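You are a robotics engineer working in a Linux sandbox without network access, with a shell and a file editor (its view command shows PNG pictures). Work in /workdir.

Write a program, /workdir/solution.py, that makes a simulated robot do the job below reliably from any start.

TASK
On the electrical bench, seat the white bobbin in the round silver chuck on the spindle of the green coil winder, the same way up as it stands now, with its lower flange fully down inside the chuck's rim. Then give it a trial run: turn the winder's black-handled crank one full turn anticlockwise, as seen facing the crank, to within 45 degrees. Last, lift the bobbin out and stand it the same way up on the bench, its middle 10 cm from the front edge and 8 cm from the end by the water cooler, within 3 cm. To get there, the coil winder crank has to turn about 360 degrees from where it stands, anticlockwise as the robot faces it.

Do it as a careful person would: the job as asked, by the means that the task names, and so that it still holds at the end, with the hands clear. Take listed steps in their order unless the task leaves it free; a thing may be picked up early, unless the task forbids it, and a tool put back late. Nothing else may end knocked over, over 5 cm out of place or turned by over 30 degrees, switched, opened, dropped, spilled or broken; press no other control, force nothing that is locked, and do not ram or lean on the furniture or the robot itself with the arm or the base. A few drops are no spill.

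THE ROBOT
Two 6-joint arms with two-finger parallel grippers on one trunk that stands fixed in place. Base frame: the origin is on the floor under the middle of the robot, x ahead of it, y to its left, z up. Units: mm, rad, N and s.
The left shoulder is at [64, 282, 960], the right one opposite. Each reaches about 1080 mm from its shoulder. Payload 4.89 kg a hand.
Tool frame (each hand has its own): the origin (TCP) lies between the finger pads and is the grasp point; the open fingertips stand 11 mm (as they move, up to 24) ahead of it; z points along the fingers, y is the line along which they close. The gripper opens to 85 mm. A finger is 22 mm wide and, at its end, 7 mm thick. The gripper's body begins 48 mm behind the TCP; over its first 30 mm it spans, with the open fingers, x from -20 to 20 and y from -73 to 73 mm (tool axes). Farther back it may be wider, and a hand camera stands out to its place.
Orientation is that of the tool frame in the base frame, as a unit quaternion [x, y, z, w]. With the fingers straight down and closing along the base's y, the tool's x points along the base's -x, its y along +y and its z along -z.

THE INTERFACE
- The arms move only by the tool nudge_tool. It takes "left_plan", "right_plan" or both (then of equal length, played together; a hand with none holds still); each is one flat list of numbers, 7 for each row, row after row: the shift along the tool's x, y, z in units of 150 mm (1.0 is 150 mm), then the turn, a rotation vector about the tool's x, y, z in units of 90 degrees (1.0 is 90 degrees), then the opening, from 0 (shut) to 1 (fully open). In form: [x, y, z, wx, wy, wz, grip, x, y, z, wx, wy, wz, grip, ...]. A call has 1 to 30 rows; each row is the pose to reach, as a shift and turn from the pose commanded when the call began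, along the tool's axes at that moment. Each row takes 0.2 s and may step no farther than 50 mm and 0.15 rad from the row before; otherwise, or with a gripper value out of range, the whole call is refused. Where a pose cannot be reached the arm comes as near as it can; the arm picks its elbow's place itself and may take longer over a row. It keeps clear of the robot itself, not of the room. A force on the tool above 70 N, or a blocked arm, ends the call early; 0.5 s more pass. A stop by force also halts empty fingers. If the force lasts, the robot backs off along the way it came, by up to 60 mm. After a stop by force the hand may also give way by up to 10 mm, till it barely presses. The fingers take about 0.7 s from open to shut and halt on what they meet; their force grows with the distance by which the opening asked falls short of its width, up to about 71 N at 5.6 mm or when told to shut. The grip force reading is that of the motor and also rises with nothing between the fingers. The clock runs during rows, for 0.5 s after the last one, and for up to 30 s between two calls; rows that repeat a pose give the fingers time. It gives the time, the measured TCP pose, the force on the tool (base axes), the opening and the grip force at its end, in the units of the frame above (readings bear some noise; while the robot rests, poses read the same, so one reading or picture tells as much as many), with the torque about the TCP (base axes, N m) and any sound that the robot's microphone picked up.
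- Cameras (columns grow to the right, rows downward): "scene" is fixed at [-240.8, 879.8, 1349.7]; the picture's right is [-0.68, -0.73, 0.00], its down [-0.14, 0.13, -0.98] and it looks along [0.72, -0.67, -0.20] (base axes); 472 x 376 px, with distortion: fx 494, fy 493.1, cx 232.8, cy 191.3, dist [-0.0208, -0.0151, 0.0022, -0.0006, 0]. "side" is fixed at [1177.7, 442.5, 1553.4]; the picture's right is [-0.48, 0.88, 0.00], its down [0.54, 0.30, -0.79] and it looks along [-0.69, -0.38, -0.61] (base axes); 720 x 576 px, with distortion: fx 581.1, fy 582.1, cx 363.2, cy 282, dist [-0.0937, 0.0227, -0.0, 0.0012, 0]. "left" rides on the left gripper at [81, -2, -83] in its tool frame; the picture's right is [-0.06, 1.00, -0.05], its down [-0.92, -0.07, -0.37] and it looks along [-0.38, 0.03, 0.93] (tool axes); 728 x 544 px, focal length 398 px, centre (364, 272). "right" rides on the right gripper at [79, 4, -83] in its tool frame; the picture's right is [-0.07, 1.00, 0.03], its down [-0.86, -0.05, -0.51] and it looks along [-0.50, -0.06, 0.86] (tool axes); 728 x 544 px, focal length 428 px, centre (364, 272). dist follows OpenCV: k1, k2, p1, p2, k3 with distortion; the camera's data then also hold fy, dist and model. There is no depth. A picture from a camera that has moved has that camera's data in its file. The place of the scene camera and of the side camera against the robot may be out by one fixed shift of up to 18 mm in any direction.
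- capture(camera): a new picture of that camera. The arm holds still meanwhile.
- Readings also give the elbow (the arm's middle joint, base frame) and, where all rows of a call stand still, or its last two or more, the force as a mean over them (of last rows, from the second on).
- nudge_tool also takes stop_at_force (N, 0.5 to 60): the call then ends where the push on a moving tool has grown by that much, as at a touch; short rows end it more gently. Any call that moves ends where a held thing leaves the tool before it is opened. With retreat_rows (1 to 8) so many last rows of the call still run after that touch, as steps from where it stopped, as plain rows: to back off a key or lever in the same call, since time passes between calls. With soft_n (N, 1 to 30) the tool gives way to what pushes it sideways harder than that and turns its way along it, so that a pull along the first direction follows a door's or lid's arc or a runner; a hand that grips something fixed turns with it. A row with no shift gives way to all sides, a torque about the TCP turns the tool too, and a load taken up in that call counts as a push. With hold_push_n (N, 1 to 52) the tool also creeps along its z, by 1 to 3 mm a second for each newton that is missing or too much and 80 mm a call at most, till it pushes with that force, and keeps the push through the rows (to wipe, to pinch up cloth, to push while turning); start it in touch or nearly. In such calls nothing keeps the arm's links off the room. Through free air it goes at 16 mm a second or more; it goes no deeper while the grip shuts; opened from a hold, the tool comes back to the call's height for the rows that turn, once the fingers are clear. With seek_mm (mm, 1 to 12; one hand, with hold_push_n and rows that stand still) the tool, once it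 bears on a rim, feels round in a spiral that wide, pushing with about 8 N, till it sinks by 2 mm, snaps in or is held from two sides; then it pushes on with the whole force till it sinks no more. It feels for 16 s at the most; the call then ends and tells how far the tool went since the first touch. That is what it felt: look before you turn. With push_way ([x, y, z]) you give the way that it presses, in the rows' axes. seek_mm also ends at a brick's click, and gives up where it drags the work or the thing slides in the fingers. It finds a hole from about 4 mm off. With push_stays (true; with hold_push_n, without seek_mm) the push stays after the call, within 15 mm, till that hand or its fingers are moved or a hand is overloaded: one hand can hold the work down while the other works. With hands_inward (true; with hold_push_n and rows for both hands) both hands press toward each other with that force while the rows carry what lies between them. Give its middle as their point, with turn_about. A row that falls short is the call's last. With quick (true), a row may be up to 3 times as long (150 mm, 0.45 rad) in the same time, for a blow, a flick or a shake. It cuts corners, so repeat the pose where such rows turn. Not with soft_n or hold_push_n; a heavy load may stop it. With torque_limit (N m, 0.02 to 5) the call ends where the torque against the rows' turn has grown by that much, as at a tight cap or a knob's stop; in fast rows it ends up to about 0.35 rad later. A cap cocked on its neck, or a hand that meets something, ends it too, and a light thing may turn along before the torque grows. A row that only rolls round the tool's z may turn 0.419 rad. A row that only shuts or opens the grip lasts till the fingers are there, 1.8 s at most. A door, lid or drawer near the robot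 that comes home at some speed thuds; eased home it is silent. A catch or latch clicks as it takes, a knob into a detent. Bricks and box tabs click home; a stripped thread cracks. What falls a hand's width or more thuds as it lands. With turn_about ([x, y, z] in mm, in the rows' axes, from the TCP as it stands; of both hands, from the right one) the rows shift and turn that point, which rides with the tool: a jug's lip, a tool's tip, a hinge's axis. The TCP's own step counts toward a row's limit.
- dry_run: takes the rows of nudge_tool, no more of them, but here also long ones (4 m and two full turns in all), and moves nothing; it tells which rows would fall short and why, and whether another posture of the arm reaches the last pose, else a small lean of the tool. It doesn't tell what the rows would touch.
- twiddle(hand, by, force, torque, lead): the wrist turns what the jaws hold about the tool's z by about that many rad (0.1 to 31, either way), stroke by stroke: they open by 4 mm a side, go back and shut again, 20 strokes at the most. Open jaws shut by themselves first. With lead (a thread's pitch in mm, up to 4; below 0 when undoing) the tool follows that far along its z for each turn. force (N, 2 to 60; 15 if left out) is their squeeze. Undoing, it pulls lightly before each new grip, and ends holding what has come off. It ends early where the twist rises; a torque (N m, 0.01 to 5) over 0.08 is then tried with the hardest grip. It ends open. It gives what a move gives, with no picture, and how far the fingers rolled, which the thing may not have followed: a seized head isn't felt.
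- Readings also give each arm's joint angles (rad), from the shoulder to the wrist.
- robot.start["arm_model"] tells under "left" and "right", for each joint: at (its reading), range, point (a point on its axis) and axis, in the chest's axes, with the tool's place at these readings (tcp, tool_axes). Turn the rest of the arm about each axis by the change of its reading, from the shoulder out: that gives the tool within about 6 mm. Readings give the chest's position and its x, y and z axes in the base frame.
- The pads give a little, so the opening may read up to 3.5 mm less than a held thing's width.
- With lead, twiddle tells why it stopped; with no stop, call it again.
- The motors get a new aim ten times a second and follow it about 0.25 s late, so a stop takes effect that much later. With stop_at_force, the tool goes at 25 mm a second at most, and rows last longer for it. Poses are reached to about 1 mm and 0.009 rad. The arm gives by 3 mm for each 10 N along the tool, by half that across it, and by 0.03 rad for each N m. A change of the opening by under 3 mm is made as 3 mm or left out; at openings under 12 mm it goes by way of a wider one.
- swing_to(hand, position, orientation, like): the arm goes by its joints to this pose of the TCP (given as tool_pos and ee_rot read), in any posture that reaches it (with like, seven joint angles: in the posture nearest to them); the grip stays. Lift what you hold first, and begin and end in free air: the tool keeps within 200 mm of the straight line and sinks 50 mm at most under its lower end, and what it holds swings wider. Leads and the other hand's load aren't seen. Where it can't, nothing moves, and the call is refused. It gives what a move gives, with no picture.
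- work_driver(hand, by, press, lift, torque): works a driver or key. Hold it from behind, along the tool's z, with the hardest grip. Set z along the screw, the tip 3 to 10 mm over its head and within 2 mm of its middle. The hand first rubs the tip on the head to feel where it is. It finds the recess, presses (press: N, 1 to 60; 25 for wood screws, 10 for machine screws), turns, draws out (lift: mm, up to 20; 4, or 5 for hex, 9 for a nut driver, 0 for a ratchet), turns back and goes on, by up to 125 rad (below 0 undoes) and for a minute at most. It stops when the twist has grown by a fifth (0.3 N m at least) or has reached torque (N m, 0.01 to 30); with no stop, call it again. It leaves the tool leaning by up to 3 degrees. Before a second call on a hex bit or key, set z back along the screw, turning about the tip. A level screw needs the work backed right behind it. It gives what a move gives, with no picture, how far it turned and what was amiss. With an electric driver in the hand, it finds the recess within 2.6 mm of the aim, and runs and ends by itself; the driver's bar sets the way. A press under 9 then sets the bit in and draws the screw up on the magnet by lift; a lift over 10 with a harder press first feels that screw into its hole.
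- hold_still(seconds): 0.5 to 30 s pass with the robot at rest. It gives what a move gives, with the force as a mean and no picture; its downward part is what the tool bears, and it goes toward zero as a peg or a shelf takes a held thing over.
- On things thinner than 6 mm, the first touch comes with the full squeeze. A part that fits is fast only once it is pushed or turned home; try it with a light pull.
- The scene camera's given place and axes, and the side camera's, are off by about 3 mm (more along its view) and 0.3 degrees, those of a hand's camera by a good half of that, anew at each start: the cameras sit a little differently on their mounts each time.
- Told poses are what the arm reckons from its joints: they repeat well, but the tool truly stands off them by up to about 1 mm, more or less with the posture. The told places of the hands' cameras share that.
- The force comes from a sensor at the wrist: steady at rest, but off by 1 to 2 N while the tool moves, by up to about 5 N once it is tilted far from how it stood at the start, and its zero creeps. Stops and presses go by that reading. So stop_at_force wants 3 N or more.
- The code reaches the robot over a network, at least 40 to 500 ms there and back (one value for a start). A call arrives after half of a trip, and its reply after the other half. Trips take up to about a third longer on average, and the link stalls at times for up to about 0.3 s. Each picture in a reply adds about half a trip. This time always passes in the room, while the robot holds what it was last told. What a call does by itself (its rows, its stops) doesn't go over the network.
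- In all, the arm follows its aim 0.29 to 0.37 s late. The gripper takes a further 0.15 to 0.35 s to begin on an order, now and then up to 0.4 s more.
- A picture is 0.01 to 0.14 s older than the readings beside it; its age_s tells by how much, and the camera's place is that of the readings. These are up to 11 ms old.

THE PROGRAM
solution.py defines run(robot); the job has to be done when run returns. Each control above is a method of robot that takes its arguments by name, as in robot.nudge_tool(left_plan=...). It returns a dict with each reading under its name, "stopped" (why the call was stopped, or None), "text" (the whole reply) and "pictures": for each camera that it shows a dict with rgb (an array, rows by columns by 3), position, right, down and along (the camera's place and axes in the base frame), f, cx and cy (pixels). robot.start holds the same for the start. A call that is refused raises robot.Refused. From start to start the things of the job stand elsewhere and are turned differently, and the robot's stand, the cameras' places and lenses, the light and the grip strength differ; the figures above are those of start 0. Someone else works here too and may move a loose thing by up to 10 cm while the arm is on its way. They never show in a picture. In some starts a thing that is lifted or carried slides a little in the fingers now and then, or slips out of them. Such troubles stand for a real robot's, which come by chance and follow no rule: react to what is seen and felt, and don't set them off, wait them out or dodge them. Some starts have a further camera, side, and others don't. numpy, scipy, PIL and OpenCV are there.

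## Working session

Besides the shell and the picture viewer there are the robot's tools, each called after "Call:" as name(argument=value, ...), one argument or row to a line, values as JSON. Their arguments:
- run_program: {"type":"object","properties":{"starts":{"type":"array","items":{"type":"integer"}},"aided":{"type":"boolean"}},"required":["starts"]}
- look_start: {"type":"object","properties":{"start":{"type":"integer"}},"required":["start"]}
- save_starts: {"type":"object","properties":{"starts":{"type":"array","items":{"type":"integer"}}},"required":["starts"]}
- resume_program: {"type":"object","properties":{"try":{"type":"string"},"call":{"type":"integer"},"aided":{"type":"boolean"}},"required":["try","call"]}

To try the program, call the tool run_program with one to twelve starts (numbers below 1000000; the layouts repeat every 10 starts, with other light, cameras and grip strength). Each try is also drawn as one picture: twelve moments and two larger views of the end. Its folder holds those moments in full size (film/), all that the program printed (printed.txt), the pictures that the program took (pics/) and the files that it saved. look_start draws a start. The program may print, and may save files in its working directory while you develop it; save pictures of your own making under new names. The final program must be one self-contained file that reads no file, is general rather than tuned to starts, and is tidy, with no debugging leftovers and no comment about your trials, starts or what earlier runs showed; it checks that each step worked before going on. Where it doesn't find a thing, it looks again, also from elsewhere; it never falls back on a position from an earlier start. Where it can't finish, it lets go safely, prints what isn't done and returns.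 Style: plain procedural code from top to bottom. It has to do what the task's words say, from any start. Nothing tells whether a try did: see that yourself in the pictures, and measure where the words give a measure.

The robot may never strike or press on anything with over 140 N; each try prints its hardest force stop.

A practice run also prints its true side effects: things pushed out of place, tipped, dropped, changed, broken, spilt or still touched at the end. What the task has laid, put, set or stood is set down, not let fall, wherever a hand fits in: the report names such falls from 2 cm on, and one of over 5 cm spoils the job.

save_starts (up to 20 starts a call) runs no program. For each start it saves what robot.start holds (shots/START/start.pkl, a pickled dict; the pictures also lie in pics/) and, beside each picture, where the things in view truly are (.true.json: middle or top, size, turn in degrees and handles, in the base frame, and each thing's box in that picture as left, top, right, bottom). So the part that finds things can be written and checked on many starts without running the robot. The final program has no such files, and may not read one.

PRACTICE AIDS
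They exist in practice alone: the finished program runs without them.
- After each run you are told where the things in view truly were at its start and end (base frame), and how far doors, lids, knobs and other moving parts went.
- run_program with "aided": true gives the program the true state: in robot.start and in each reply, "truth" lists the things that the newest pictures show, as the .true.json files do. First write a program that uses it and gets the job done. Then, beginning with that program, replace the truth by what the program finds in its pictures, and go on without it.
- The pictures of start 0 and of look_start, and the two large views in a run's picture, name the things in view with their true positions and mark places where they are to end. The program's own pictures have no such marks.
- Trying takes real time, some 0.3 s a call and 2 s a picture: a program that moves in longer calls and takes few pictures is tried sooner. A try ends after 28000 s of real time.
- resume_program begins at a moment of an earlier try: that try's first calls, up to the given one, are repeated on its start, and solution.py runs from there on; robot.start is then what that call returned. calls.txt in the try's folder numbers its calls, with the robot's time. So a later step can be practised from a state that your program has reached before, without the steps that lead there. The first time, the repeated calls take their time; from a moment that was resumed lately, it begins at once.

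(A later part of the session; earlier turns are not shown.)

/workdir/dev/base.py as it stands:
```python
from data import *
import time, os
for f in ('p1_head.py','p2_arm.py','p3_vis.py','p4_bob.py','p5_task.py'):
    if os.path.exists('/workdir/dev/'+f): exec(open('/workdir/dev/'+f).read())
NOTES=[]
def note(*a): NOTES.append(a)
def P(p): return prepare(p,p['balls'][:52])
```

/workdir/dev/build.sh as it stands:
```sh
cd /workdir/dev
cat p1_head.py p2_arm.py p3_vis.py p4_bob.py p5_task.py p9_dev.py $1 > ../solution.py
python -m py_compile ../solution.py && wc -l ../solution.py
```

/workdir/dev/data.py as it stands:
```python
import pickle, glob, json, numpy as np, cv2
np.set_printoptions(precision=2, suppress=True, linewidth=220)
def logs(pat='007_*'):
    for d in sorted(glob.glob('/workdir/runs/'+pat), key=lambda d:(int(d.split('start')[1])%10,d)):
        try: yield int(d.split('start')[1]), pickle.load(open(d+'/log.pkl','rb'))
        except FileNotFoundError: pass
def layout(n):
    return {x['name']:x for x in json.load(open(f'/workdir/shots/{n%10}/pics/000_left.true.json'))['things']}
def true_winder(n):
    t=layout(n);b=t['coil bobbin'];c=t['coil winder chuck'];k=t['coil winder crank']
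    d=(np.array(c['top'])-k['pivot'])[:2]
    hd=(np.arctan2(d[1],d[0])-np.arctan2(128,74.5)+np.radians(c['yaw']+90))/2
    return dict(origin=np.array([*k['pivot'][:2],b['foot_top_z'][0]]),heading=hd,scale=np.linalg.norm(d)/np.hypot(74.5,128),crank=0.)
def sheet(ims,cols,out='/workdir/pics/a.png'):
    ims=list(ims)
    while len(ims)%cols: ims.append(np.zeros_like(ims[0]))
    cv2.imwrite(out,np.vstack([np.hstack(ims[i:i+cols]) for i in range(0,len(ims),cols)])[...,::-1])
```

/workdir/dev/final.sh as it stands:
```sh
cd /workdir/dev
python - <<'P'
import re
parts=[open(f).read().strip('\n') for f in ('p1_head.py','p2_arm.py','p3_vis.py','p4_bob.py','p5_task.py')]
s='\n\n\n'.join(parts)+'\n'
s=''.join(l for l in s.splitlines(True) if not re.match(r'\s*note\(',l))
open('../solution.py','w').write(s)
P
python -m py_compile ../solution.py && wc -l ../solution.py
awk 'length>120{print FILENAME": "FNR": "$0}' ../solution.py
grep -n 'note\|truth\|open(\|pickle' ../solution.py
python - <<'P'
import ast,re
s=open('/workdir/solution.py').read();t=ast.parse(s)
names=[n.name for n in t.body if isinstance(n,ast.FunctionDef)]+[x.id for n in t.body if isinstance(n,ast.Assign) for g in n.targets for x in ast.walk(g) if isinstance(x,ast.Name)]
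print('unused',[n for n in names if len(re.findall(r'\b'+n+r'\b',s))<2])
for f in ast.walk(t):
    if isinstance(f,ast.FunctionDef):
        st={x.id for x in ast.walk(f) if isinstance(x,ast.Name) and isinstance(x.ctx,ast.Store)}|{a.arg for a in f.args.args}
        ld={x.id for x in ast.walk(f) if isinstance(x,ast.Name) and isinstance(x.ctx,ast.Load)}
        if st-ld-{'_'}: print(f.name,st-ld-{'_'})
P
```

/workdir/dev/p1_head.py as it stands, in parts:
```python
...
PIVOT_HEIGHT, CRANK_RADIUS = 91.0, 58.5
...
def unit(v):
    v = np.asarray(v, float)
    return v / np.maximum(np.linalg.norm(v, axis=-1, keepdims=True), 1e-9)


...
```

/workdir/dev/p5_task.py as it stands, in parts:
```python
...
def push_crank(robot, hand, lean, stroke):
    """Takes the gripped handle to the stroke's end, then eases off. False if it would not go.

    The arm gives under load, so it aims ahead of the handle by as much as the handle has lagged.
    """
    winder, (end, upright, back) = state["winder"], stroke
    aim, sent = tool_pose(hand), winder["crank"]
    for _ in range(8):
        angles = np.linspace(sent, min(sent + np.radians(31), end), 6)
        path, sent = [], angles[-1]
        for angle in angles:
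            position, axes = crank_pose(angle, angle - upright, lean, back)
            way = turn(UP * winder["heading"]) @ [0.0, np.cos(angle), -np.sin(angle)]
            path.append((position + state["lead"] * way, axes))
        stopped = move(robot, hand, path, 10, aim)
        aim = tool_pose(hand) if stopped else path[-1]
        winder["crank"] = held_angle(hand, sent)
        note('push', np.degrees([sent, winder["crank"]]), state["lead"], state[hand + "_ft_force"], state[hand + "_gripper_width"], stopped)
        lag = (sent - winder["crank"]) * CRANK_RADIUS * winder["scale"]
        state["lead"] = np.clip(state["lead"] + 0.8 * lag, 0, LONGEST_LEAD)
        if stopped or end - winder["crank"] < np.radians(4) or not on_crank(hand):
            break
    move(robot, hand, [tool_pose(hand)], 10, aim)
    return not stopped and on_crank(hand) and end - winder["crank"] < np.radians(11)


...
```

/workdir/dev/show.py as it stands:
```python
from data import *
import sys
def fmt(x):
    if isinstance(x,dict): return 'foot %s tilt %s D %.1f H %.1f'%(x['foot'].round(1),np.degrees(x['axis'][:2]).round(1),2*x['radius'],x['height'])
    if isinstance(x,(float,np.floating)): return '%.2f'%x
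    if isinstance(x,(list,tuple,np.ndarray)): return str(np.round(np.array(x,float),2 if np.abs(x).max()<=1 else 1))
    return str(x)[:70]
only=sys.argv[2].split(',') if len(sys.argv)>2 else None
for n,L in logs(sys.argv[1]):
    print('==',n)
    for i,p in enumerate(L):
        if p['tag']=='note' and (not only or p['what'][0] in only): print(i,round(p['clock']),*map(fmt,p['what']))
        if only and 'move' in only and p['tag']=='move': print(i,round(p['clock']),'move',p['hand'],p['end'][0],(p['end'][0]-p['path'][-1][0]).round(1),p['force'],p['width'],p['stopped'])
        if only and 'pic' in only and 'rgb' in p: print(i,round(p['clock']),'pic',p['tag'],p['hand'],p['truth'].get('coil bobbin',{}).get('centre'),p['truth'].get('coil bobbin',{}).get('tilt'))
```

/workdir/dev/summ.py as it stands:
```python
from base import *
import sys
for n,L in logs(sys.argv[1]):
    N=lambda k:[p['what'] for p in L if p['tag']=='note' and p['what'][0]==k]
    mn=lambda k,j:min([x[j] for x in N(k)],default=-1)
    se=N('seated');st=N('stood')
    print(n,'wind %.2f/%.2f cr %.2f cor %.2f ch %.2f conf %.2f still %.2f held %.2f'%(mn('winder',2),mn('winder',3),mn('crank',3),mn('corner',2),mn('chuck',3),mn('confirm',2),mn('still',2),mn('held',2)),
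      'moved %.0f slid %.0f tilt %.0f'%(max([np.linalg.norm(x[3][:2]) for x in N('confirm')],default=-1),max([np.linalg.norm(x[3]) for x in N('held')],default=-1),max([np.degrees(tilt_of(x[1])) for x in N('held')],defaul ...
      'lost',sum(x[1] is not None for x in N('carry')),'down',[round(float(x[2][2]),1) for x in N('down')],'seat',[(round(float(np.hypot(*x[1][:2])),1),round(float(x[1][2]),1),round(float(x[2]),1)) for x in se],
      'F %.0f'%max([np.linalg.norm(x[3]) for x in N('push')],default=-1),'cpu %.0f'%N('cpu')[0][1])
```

View /workdir/runs/025_start173/film.png

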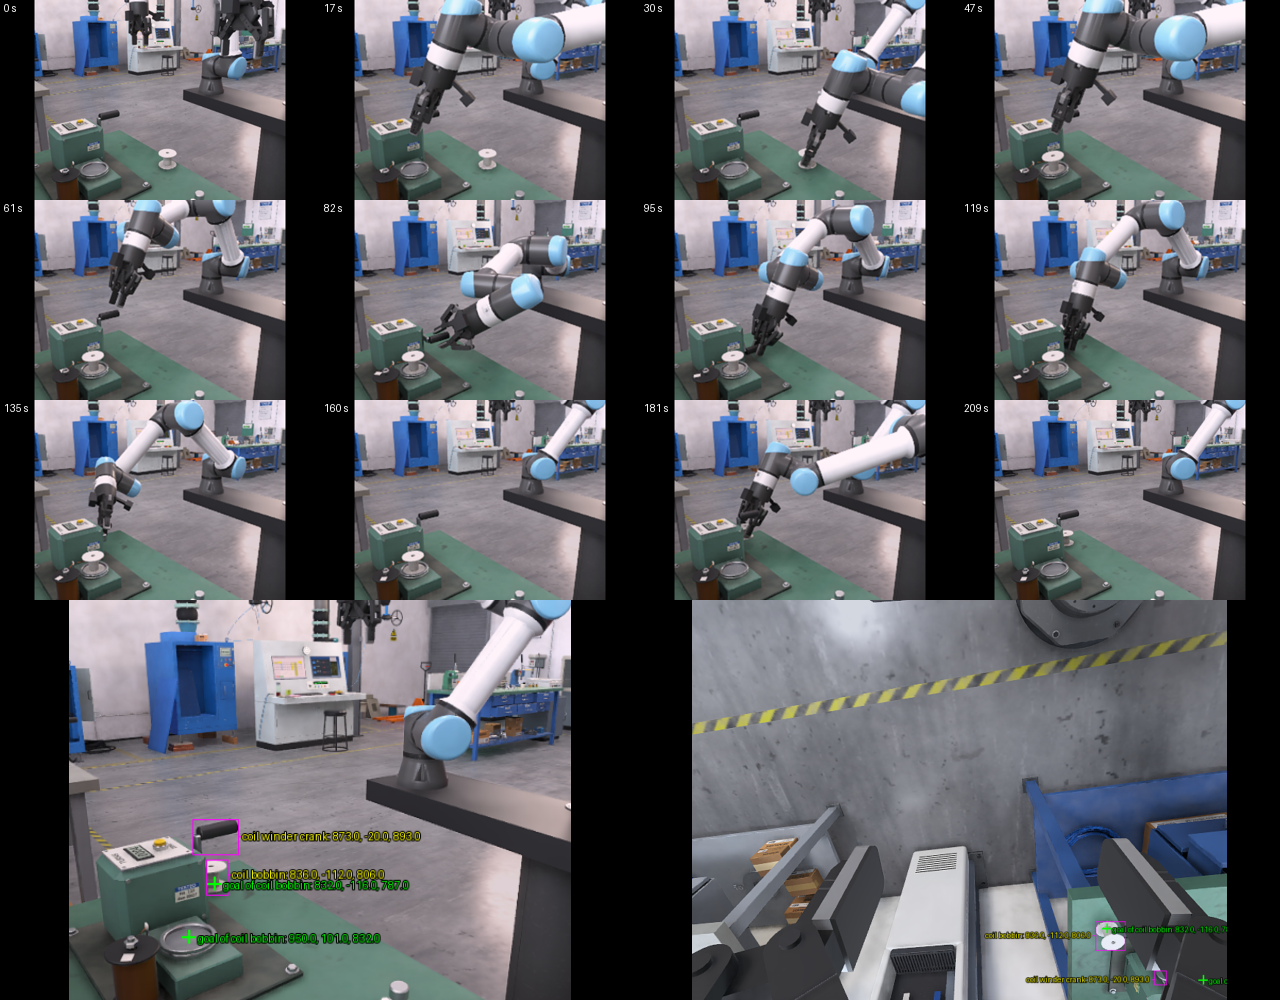

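```bash
cd /workdir/dev && python show.py 025_start178 push | cut -c1-100; cat > t16.py <<'E'
from base import *
import sys
for pat in sys.argv[1:]:
 for n,L in logs(pat):
    lay=layout(n);c=np.array(lay['coil winder chuck']['top'])
    for i,p in enumerate(L):
        if p['tag']=='note' and p['what'][0]=='down':
            h=[x for x in L[:i] if x['tag']=='measure_held'][-1];b=h['truth'].get('coil bobbin')
            if not b or np.linalg.norm(np.array(b['centre'])[:2]-c[:2])>30: continue
            c=np.array([x for x in L[:i] if 'coil winder chuck' in x.get('truth',{})][-1]['truth']['coil winder chuck']['top'])
            ch=[x['what'] for x in L[:i] if x['tag']=='note' and x['what'][0]=='chuck'][-1][1]
            hb=[x['what'] for x in L[:i] if x['tag']=='note' and x['what'][0]=='held'][-1][1]
            ax=h['pose'][1];R=np.array([unit(-ax[:2,0]),unit(ax[:2,1])])
            after=[x['truth']['coil bobbin'] for x in L[i:] if 'coil bobbin' in x.get('truth',{})][0]
            print(n,'true off',R@(np.array(b['centre'])-c)[:2],'chuck err',R@(ch[:2]-c[:2]),'held err',R@(hb['foot']-b['centre'])[:2],'down %.1f'%p['what'][2][2],'D',b['size'],'rim %.1f'%(2*ch[3]),after['foot_top_z'][0]-c[2],after.get('tilt'))
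E
python t16.py '025_*' '018_*' '015_*'
```

```text
== 178
56 83 push [30.8 25.3] 0.00 [ -5.2 -19.5   0. ] 22.20 None
58 86 push [61.8 56.3] 4.44 [-11.1 -22.8  12.1] 22.20 None
60 88 push [90. 85.] 8.87 [ -9. -17.  25.] 22.20 None
62 91 push [90.  86.5] 12.90 [-13.  -17.6  31.8] 22.20 None
66 106 push [117.5 117. ] 15.73 [ 6.5 15.7 18.7] 22.20 None
68 109 push [148.5 148. ] 16.13 [10.3 30.3  6.6] 22.20 None
72 125 push [179.  179.5] 16.53 [ 6.2 40.1 -1. ] 22.60 None
74 128 push [210.  210.5] 16.13 [  6.1  34.6 -14.9] 22.60 None
78 143 push [241.5 241. ] 15.73 [  5.6  15.5 -29.5] 22.20 None
80 146 push [270. 269.] 16.13 [ -2.1  -4.3 -35.2] 22.20 None
84 161 push [300.  304.5] 16.93 [  1.7 -18.7 -50.2] 22.20 None
86 164 push [331.  335.5] 13.31 [  1.1 -30.1 -36.7] 22.20 None
88 166 push [359.8 362.8] 9.68 [-10.6 -35.  -28.9] 22.20 None
170 true off [-1.41  0.01] chuck err [1.2  1.03] held err [2.36 0.78] down 1.7 D [58.0, 58.0, 45.0] rim 76.4 0.0 0
171 true off [-1.17  0.8 ] chuck err [-1.52  0.6 ] held err [-0.79  0.02] down 1.6 D [51.0, 51.0, 41.0] rim 67.4 0.0 0
172 true off [0. 0.] chuck err [-1.67 -0.03] held err [-1.05 -0.42] down 1.4 D [58.0, 58.0, 45.0] rim 74.4 0.0 0
173 true off [-0.67  0.74] chuck err [-1.68 -0.97] held err [-0.78 -1.53] down 1.7 D [50.0, 50.0, 38.0] rim 66.2 0.0 0
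174 true off [ 0.74 -0.67] chuck err [ 0.61 -0.64] held err [-0.01 -0.38] down 1.3 D [52.0, 52.0, 40.0] rim 68.2 0.0 0
175 true off [-0.75 -0.66] chuck err [-4.12 -1.08] held err [-2.06 -1.26] down 5.8 D [58.0, 58.0, 44.0] rim 74.5 -2.0 7
175 true off [ 0.66 -0.75] chuck err [-4.12 -1.11] held err [-2.12 -0.79] down 0.9 D [58.0, 58.0, 44.0] rim 74.5 0.0 0
176 true off [-0.68 -0.74] chuck err [ 0.4 -2.2] held err [ 1.61 -1.82] down 1.2 D [51.0, 51.0, 41.0] rim 68.3 0.0 0
177 true off [-1.41  0.01] chuck err [-1.65 -0.53] held err [-0.59 -0.05] down 2.4 D [53.0, 53.0, 42.0] rim 68.6 0.0 0
178 true off [0. 0.] chuck err [0.18 0.92] held err [0.5  0.79] down 7.7 D [56.0, 56.0, 46.0] rim 74.8 0.0 0
179 true off [0. 0.] chuck err [-3.71 -0.29] held err [-3.5  -0.09] down 2.0 D [56.0, 56.0, 43.0] rim 73.7 0.0 0
130 true off [0. 0.] chuck err [-1.91 -1.32] held err [-1.22 -1.39] down 2.3 D [58.0, 58.0, 45.0] rim 76.4 0.0 0
150 true off [0. 0.] chuck err [-2.81  0.83] held err [-2.69  1.14] down 2.6 D [58.0, 58.0, 45.0] rim 76.8 0.0 0
151 true off [-1.    0.04] chuck err [-0.3   0.45] held err [ 0.37 -0.09] down 1.7 D [51.0, 51.0, 41.0] rim 67.8 0.0 0
152 true off [-1.41 -0.04] chuck err [-3.53  0.73] held err [-1.02  0.33] down 6.2 D [58.0, 58.0, 45.0] rim 74.4 0.0 6
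152 true off [ 0.72 -0.69] chuck err [-3.53  0.73] held err [-2.86  1.19] down 1.6 D [58.0, 58.0, 45.0] rim 74.4 0.0 0
143 true off [0. 0.] chuck err [-3.05 -1.17] held err [-2.83 -1.04] down 1.8 D [50.0, 50.0, 38.0] rim 66.0 0.0 0
153 true off [0. 0.] chuck err [ 2.2  -0.13] held err [ 2.73 -0.28] down 1.7 D [50.0, 50.0, 38.0] rim 66.1 0.0 0
154 true off [0. 0.] chuck err [-0.38  0.38] held err [-0.36  0.62] down 1.9 D [52.0, 52.0, 40.0] rim 68.5 0.0 0
155 true off [-0.75 -0.66] chuck err [-2.42 -2.4 ] held err [-0.83 -2.33] down 1.1 D [58.0, 58.0, 44.0] rim 74.5 0.0 0
156 true off [-1.41 -0.04] chuck err [-2.21 -1.66] held err [-1.02 -1.42] down 0.6 D [51.0, 51.0, 41.0] rim 67.8 0.0 0
157 true off [0. 0.] chuck err [0.79 0.99] held err [1.01 0.61] down 2.0 D [53.0, 53.0, 42.0] rim 69.0 0.0 0
158 true off [0. 0.] chuck err [ 0.14 -0.56] held err [ 2.04 -0.61] down 2.2 D [56.0, 56.0, 46.0] rim 75.4 0.0 0
159 true off [-0.74 -0.67] chuck err [ 0.29 -1.39] held err [ 1.57 -0.82] down 1.5 D [56.0, 56.0, 43.0] rim 73.6 0.0 0
130 true off [-1.41  0.02] chuck err [-1.9  -1.39] held err [-1.24 -1.21] down 1.9 D [58.0, 58.0, 45.0] rim 76.3 0.0 0
131 true off [-0.98 -0.18] chuck err [-0.45 -0.48] held err [-0.01  0.06] down 2.1 D [51.0, 51.0, 41.0] rim 67.6 0.0 0
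132 true off [-0.73  0.68] chuck err [-0.27 -0.45] held err [ 0.62 -1.25] down 1.0 D [58.0, 58.0, 45.0] rim 74.2 0.0 0
133 true off [0.74 0.67] chuck err [ 0.93 -1.76] held err [ 1.53 -2.53] down 1.7 D [50.0, 50.0, 38.0] rim 66.0 0.0 0
143 true off [0. 0.] chuck err [-3.19 -1.17] held err [-2.68 -0.95] down 1.7 D [50.0, 50.0, 38.0] rim 66.0 0.0 0
134 true off [0.68 0.73] chuck err [ 0.51 -1.32] held err [-0.18 -1.6 ] down 2.3 D [54.0, 54.0, 42.0] rim 68.5 0.0 0
135 true off [-0.66  0.76] chuck err [-1.26 -0.56] held err [-0.79 -0.51] down 1.7 D [58.0, 58.0, 44.0] rim 74.8 0.0 0
136 true off [0. 0.] chuck err [-2.58  0.09] held err [-2.25  0.11] down 2.7 D [51.0, 51.0, 41.0] rim 68.8 0.0 0
137 true off [-0.72 -0.7 ] chuck err [ 0.82 -0.95] held err [ 1.26 -0.71] down 1.5 D [53.0, 53.0, 42.0] rim 68.8 0.0 0
147 true off [-0.71 -0.7 ] chuck err [-0.47 -0.85] held err [-0.56 -0.57] down 2.7 D [53.0, 53.0, 42.0] rim 68.6 0.0 0
138 true off [0. 0.] chuck err [-1.69  0.92] held err [-1.47  0.98] down 2.3 D [56.0, 56.0, 46.0] rim 74.8 0.0 0
139 true off [-0.74 -0.67] chuck err [-3.53  1.61] held err [-2.2   2.52] down 1.6 D [56.0, 56.0, 43.0] rim 73.6 0.0 0
```

```bash
cd /workdir/dev && python - <<'E'
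from data import *
r=[]
for pat in ('012_*','013_*','015_*','018_*','023_*','025_*'):
  for n,L in logs(pat):
    N=[p['what'] for p in L if p['tag']=='note' and p['what'][0]=='push']
    if N: r.append((round(float(max(np.linalg.norm(x[3]) for x in N))),round(float(max(x[2] for x in N))),n))
print(sorted(r)[::-1])
E
```

```text
[(54, 17, 178), (46, 19, 29), (37, 15, 117), (32, 13, 160), (32, 11, 161), (31, 8, 171), (29, 12, 133), (28, 11, 170), (26, 14, 113), (26, 11, 132), (25, 9, 130), (25, 9, 25), (25, 6, 152), (23, 7, 169), (23, 7, 143), (23, 6, 139), (22, 9, 130), (22, 7, 154), (22, 6, 174), (22, 6, 143), (21, 8, 115), (20, 5, 154), (20, 5, 116), (20, 4, 28), (19, 8, 26), (19, 6, 147), (19, 5, 172), (19, 4, 175), (17, 7, 153), (17, 7, 112), (17, 6, 137), (17, 5, 121), (16, 6, 163), (16, 6, 134), (16, 4, 173), (16, 4, 156), (15, 6, 123), (14, 4, 179), (14, 4, 131), (14, 3, 176), (14, 3, 27), (14, 2, 155), (13, 6, 157), (13, 5, 23), (13, 4, 138), (12, 3, 119), (12, 3, 118), (12, 3, 114), (12, 1, 111), (11, 4, 135), (11, 2, 110), (10, 3, 150), (10, 1, 21), (9, 4, 22), (9, 3, 151), (9, 2, 136), (9, 2, 20), (8, 4, 158), (8, 3, 177), (7, 3, 24), (7, 1, 159)]
```

```bash
cd /workdir/dev && python - <<'E'
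def sub(f,*pairs):
    s=open(f).read()
    for a,b in pairs:
        assert s.count(a)==1,(f,a)
        s=s.replace(a,b)
    open(f,'w').write(s)
sub('p5_task.py',('''    The arm gives under load, so it aims ahead of the handle by as much as the handle has lagged.
''','''    The arm gives under load, so it aims ahead of the handle by as much as the handle has lagged. A little
    lag is left, so that the hand's roll helps the crank along and does not brake it.
'''),('lag = (sent - winder["crank"]) * CRANK_RADIUS','lag = (sent - winder["crank"] - np.radians(2)) * CRANK_RADIUS'),
('end - winder["crank"] < np.radians(4) or','end - winder["crank"] < np.radians(5) or'))
E
sh build.sh
```

```text
1126 ../solution.py
```

Call:
run_program(
  starts=[178,29,117,171],
  aided=true,
)

```text
start 178: the program ran to its end; ended at 237 s after 105 calls; force stops 0; side effects: none; picture: runs/026_start178/film.png
truly, at the start (base frame, mm): coil bobbin middle [613.0, 185.0, 923.0], turned -139.0 degrees; coil winder chuck top [829.0, 36.0, 951.0], turned -92.0 degrees; coil winder crank middle [723.0, -86.0, 1020.0], turned to -0.0 degrees (shut 0.0, open 360.0); coil winder zero button middle [803.0, -89.0, 1049.0], slid to -0.0 (shut 0.0, open 4.0); cartridge fuse middle [712.0, 306.0, 939.0], turned -92.0 degrees; cartridge fuse middle [714.0, 361.0, 939.0], turned -92.0 degrees
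truly, at the end (base frame, mm): coil bobbin middle [655.0, -194.0, 923.0], turned -108.0 degrees; coil winder chuck top [829.0, 36.0, 951.0], turned -92.0 degrees; coil winder crank middle [723.0, -87.0, 1020.0], turned to 359.4 degrees (shut 0.0, open 360.0)
truly, parts that move: coil winder crank turns from 0 (shut) to 360 (open) degrees: -0 at the start, -0 to 359.4 on the way, 359.4 at the end; coil winder zero button slides from 0 (shut) to 4 (open) mm: -0 at the start, -0 to -0 on the way, -0 at the end; coil winder spindle turns from 0 (shut) to 360 (open) degrees: -0 at the start, -0 to 1437.4 on the way, 1437.4 at the end; coil winder supply spool turns from 0 (shut) to 360 (open) degrees: 0 at the start, 0 to 722.7 on the way, 722.7 at the end; fuse tester test button slides from 0 (shut) to 4 (open) mm: -0 at the start, -0 to -0 on the way, -0 at the end; electrical bench pliers drawer slides from 0 (shut) to 343 (open) mm: 30.6 at the start, 30.6 to 30.6 on the way, 30.6 at the end; electrical bench bobbins drawer slides from 0 (shut) to 343 (open) mm: 62.5 at the start, 62.5 to 62.5 on the way, 62.5 at the end

start 29: the program ran to its end; ended at 208 s after 103 calls; force stops 0; side effects: none; picture: runs/026_start29/film.png
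truly, at the start (base frame, mm): coil bobbin middle [605.0, -104.0, 906.0], turned -122.0 degrees; coil winder chuck top [840.0, -70.0, 934.0], turned -96.0 degrees; coil winder crank middle [729.0, -183.0, 1001.0], turned to -0.0 degrees (shut 0.0, open 360.0); coil winder zero button middle [806.0, -191.0, 1030.0], slid to -0.0 (shut 0.0, open 4.0)
truly, at the end (base frame, mm): coil bobbin middle [656.0, -284.0, 906.0], turned -81.0 degrees; coil winder chuck top [840.0, -70.0, 934.0], turned -96.0 degrees; coil winder crank middle [729.0, -184.0, 1001.0], turned to 358.9 degrees (shut 0.0, open 360.0)
truly, parts that move: coil winder crank turns from 0 (shut) to 360 (open) degrees: -0 at the start, -0 to 358.9 on the way, 358.9 at the end; coil winder zero button slides from 0 (shut) to 4 (open) mm: -0 at the start, -0 to -0 on the way, -0 at the end; coil winder spindle turns from 0 (shut) to 360 (open) degrees: -0 at the start, -0.1 to 1435.6 on the way, 1435.6 at the end; coil winder supply spool turns from 0 (shut) to 360 (open) degrees: 0 at the start, 0 to 693.1 on the way, 693.1 at the end; fuse tester test button slides from 0 (shut) to 4 (open) mm: -0 at the start, -0 to -0 on the way, -0 at the end; electrical bench pliers drawer slides from 0 (shut) to 336 (open) mm: 0 at the start, 0 to 0 on the way, 0 at the end

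start 117: the program ran to its end; ended at 204 s after 103 calls; force stops 0; side effects: none; picture: runs/026_start117/film.png
truly, at the start (base frame, mm): coil bobbin middle [721.0, 265.0, 847.0], turned 128.0 degrees; coil winder chuck top [807.0, 141.0, 872.0], turned -86.0 degrees; coil winder crank middle [722.0, 19.0, 935.0], turned to -0.0 degrees (shut 0.0, open 360.0); cartridge fuse middle [659.0, 349.0, 861.0], turned -67.0 degrees; cartridge fuse middle [672.0, 426.0, 861.0], turned -86.0 degrees; cartridge fuse middle [669.0, 478.0, 861.0], turned -86.0 degrees; cartridge fuse middle [665.0, 529.0, 861.0], turned -86.0 degrees; fuse tester test button middle [812.0, 493.0, 869.0], slid to -0.0 (shut 0.0, open 4.0); coil winder spindle middle [807.0, 141.0, 870.0], turned to -0.0 degrees (shut 0.0, open 360.0); coil winder zero button middle [795.0, 24.0, 962.0], slid to -0.0 (shut 0.0, open 4.0)
truly, at the end (base frame, mm): coil bobbin middle [675.0, -77.0, 847.0], turned -148.0 degrees; coil winder chuck top [807.0, 141.0, 872.0], turned -86.0 degrees; coil winder crank middle [722.0, 18.0, 935.0], turned to 357.1 degrees (shut 0.0, open 360.0)
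truly, parts that move: coil winder crank turns from 0 (shut) to 360 (open) degrees: -0 at the start, -0 to 357.1 on the way, 357.1 at the end; fuse tester test button slides from 0 (shut) to 4 (open) mm: -0 at the start, -0 to -0 on the way, -0 at the end; coil winder spindle turns from 0 (shut) to 360 (open) degrees: -0 at the start, -0 to 1428.5 on the way, 1428.5 at the end; coil winder zero button slides from 0 (shut) to 4 (open) mm: -0 at the start, -0 to -0 on the way, -0 at the end; coil winder supply spool turns from 0 (shut) to 360 (open) degrees: 0 at the start, 0 to 507 on the way, 507 at the end; electrical bench pliers drawer slides from 0 (shut) to 315 (open) mm: 60.2 at the start, 60.2 to 60.2 on the way, 60.2 at the end; electrical bench bobbins drawer slides from 0 (shut) to 315 (open) mm: 0 at the start, 0 to 0 on the way, 0 at the end

start 171: the program ran to its end; ended at 206 s after 104 calls; force stops 0; side effects: none; picture: runs/026_start171/film.png
truly, at the start (base frame, mm): coil bobbin middle [723.0, 106.0, 830.0], turned 111.0 degrees; coil winder chuck top [762.0, -44.0, 855.0], turned -142.0 degrees; coil winder crank middle [616.0, -42.0, 917.0], turned to -0.0 degrees (shut 0.0, open 360.0); coil winder zero button middle [661.0, -99.0, 943.0], slid to -0.0 (shut 0.0, open 4.0); coil winder spindle middle [762.0, -44.0, 852.0], turned to -0.0 degrees (shut 0.0, open 360.0); coil winder supply spool middle [831.0, -86.0, 852.0], turned to 0.0 degrees (shut 0.0, open 360.0)
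truly, at the end (base frame, mm): coil bobbin middle [516.0, -64.0, 830.0], turned 114.0 degrees; coil winder chuck top [762.0, -44.0, 855.0], turned -142.0 degrees; coil winder crank middle [617.0, -42.0, 917.0], turned to 360.7 degrees (shut 0.0, open 360.0)
truly, parts that move: coil winder crank turns from 0 (shut) to 360 (open) degrees: -0 at the start, -0 to 360.7 on the way, 360.7 at the end; coil winder zero button slides from 0 (shut) to 4 (open) mm: -0 at the start, -0 to -0 on the way, -0 at the end; coil winder spindle turns from 0 (shut) to 360 (open) degrees: -0 at the start, -0 to 1442.6 on the way, 1442.6 at the end; coil winder supply spool turns from 0 (shut) to 360 (open) degrees: 0 at the start, 0 to 581.2 on the way, 581.2 at the end; fuse tester test button slides from 0 (shut) to 4 (open) mm: -0 at the start, -0 to -0 on the way, -0 at the end; electrical bench pliers drawer slides from 0 (shut) to 309 (open) mm: 48.2 at the start, 48.2 to 48.2 on the way, 48.2 at the end
```

```bash
cd /workdir/dev && python summ.py '026_*' | cut -c70-220; python show.py 026_start178 push | cut -c1-100; sh final.sh
```

```text
 0.93 moved 3 slid 3 tilt 1 lost 0 down [1.8, 2.5] seat [(0.2, 2.3, 0.5)] F 24 cpu 5
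 0.97 moved 3 slid 2 tilt 1 lost 0 down [2.3, 2.4] seat [(0.4, 3.2, 0.6)] F 32 cpu 6
 0.95 moved 2 slid 3 tilt 1 lost 0 down [1.2, 1.8] seat [(1.2, 3.1, 0.6)] F 41 cpu 6
0.90 moved 4 slid 1 tilt 1 lost 0 down [2.0, 3.4] seat [(1.0, 2.6, 0.1)] F 47 cpu 6
== 178
56 83 push [30.8 26.3] 0.00 [ -3.9 -17.    0.3] 22.20 None
58 85 push [61.8 55.8] 2.02 [ -7.7 -21.6   8.7] 22.20 None
60 88 push [90.  83.5] 5.24 [ -5.2 -16.1  22.4] 22.20 None
62 90 push [90. 85.] 8.87 [ -9.  -13.4  28.1] 22.20 None
66 106 push [116.  115.5] 11.29 [ 2.5  8.6 16.5] 22.20 None
68 108 push [147. 146.] 10.08 [ 6.6 20.9  6.8] 22.20 None
72 123 push [177. 175.] 9.27 [ 2.6 25.9  0.4] 22.60 None
74 126 push [208.  205.5] 9.27 [  4.8  24.6 -10.7] 22.60 None
78 140 push [236.5 236. ] 9.68 [  3.1   9.4 -20. ] 22.20 None
80 143 push [267.5 266. ] 8.47 [ -1.9  -2.8 -33.2] 22.20 None
84 158 push [297. 295.] 8.06 [ -8.9 -19.5 -25. ] 22.20 None
86 160 push [328. 326.] 8.06 [-11.2 -29.6 -17.3] 22.20 None
88 163 push [359. 358.] 8.06 [-15.6 -37.1  -5.2] 22.20 None
1085 ../solution.py
unused ['run']
```

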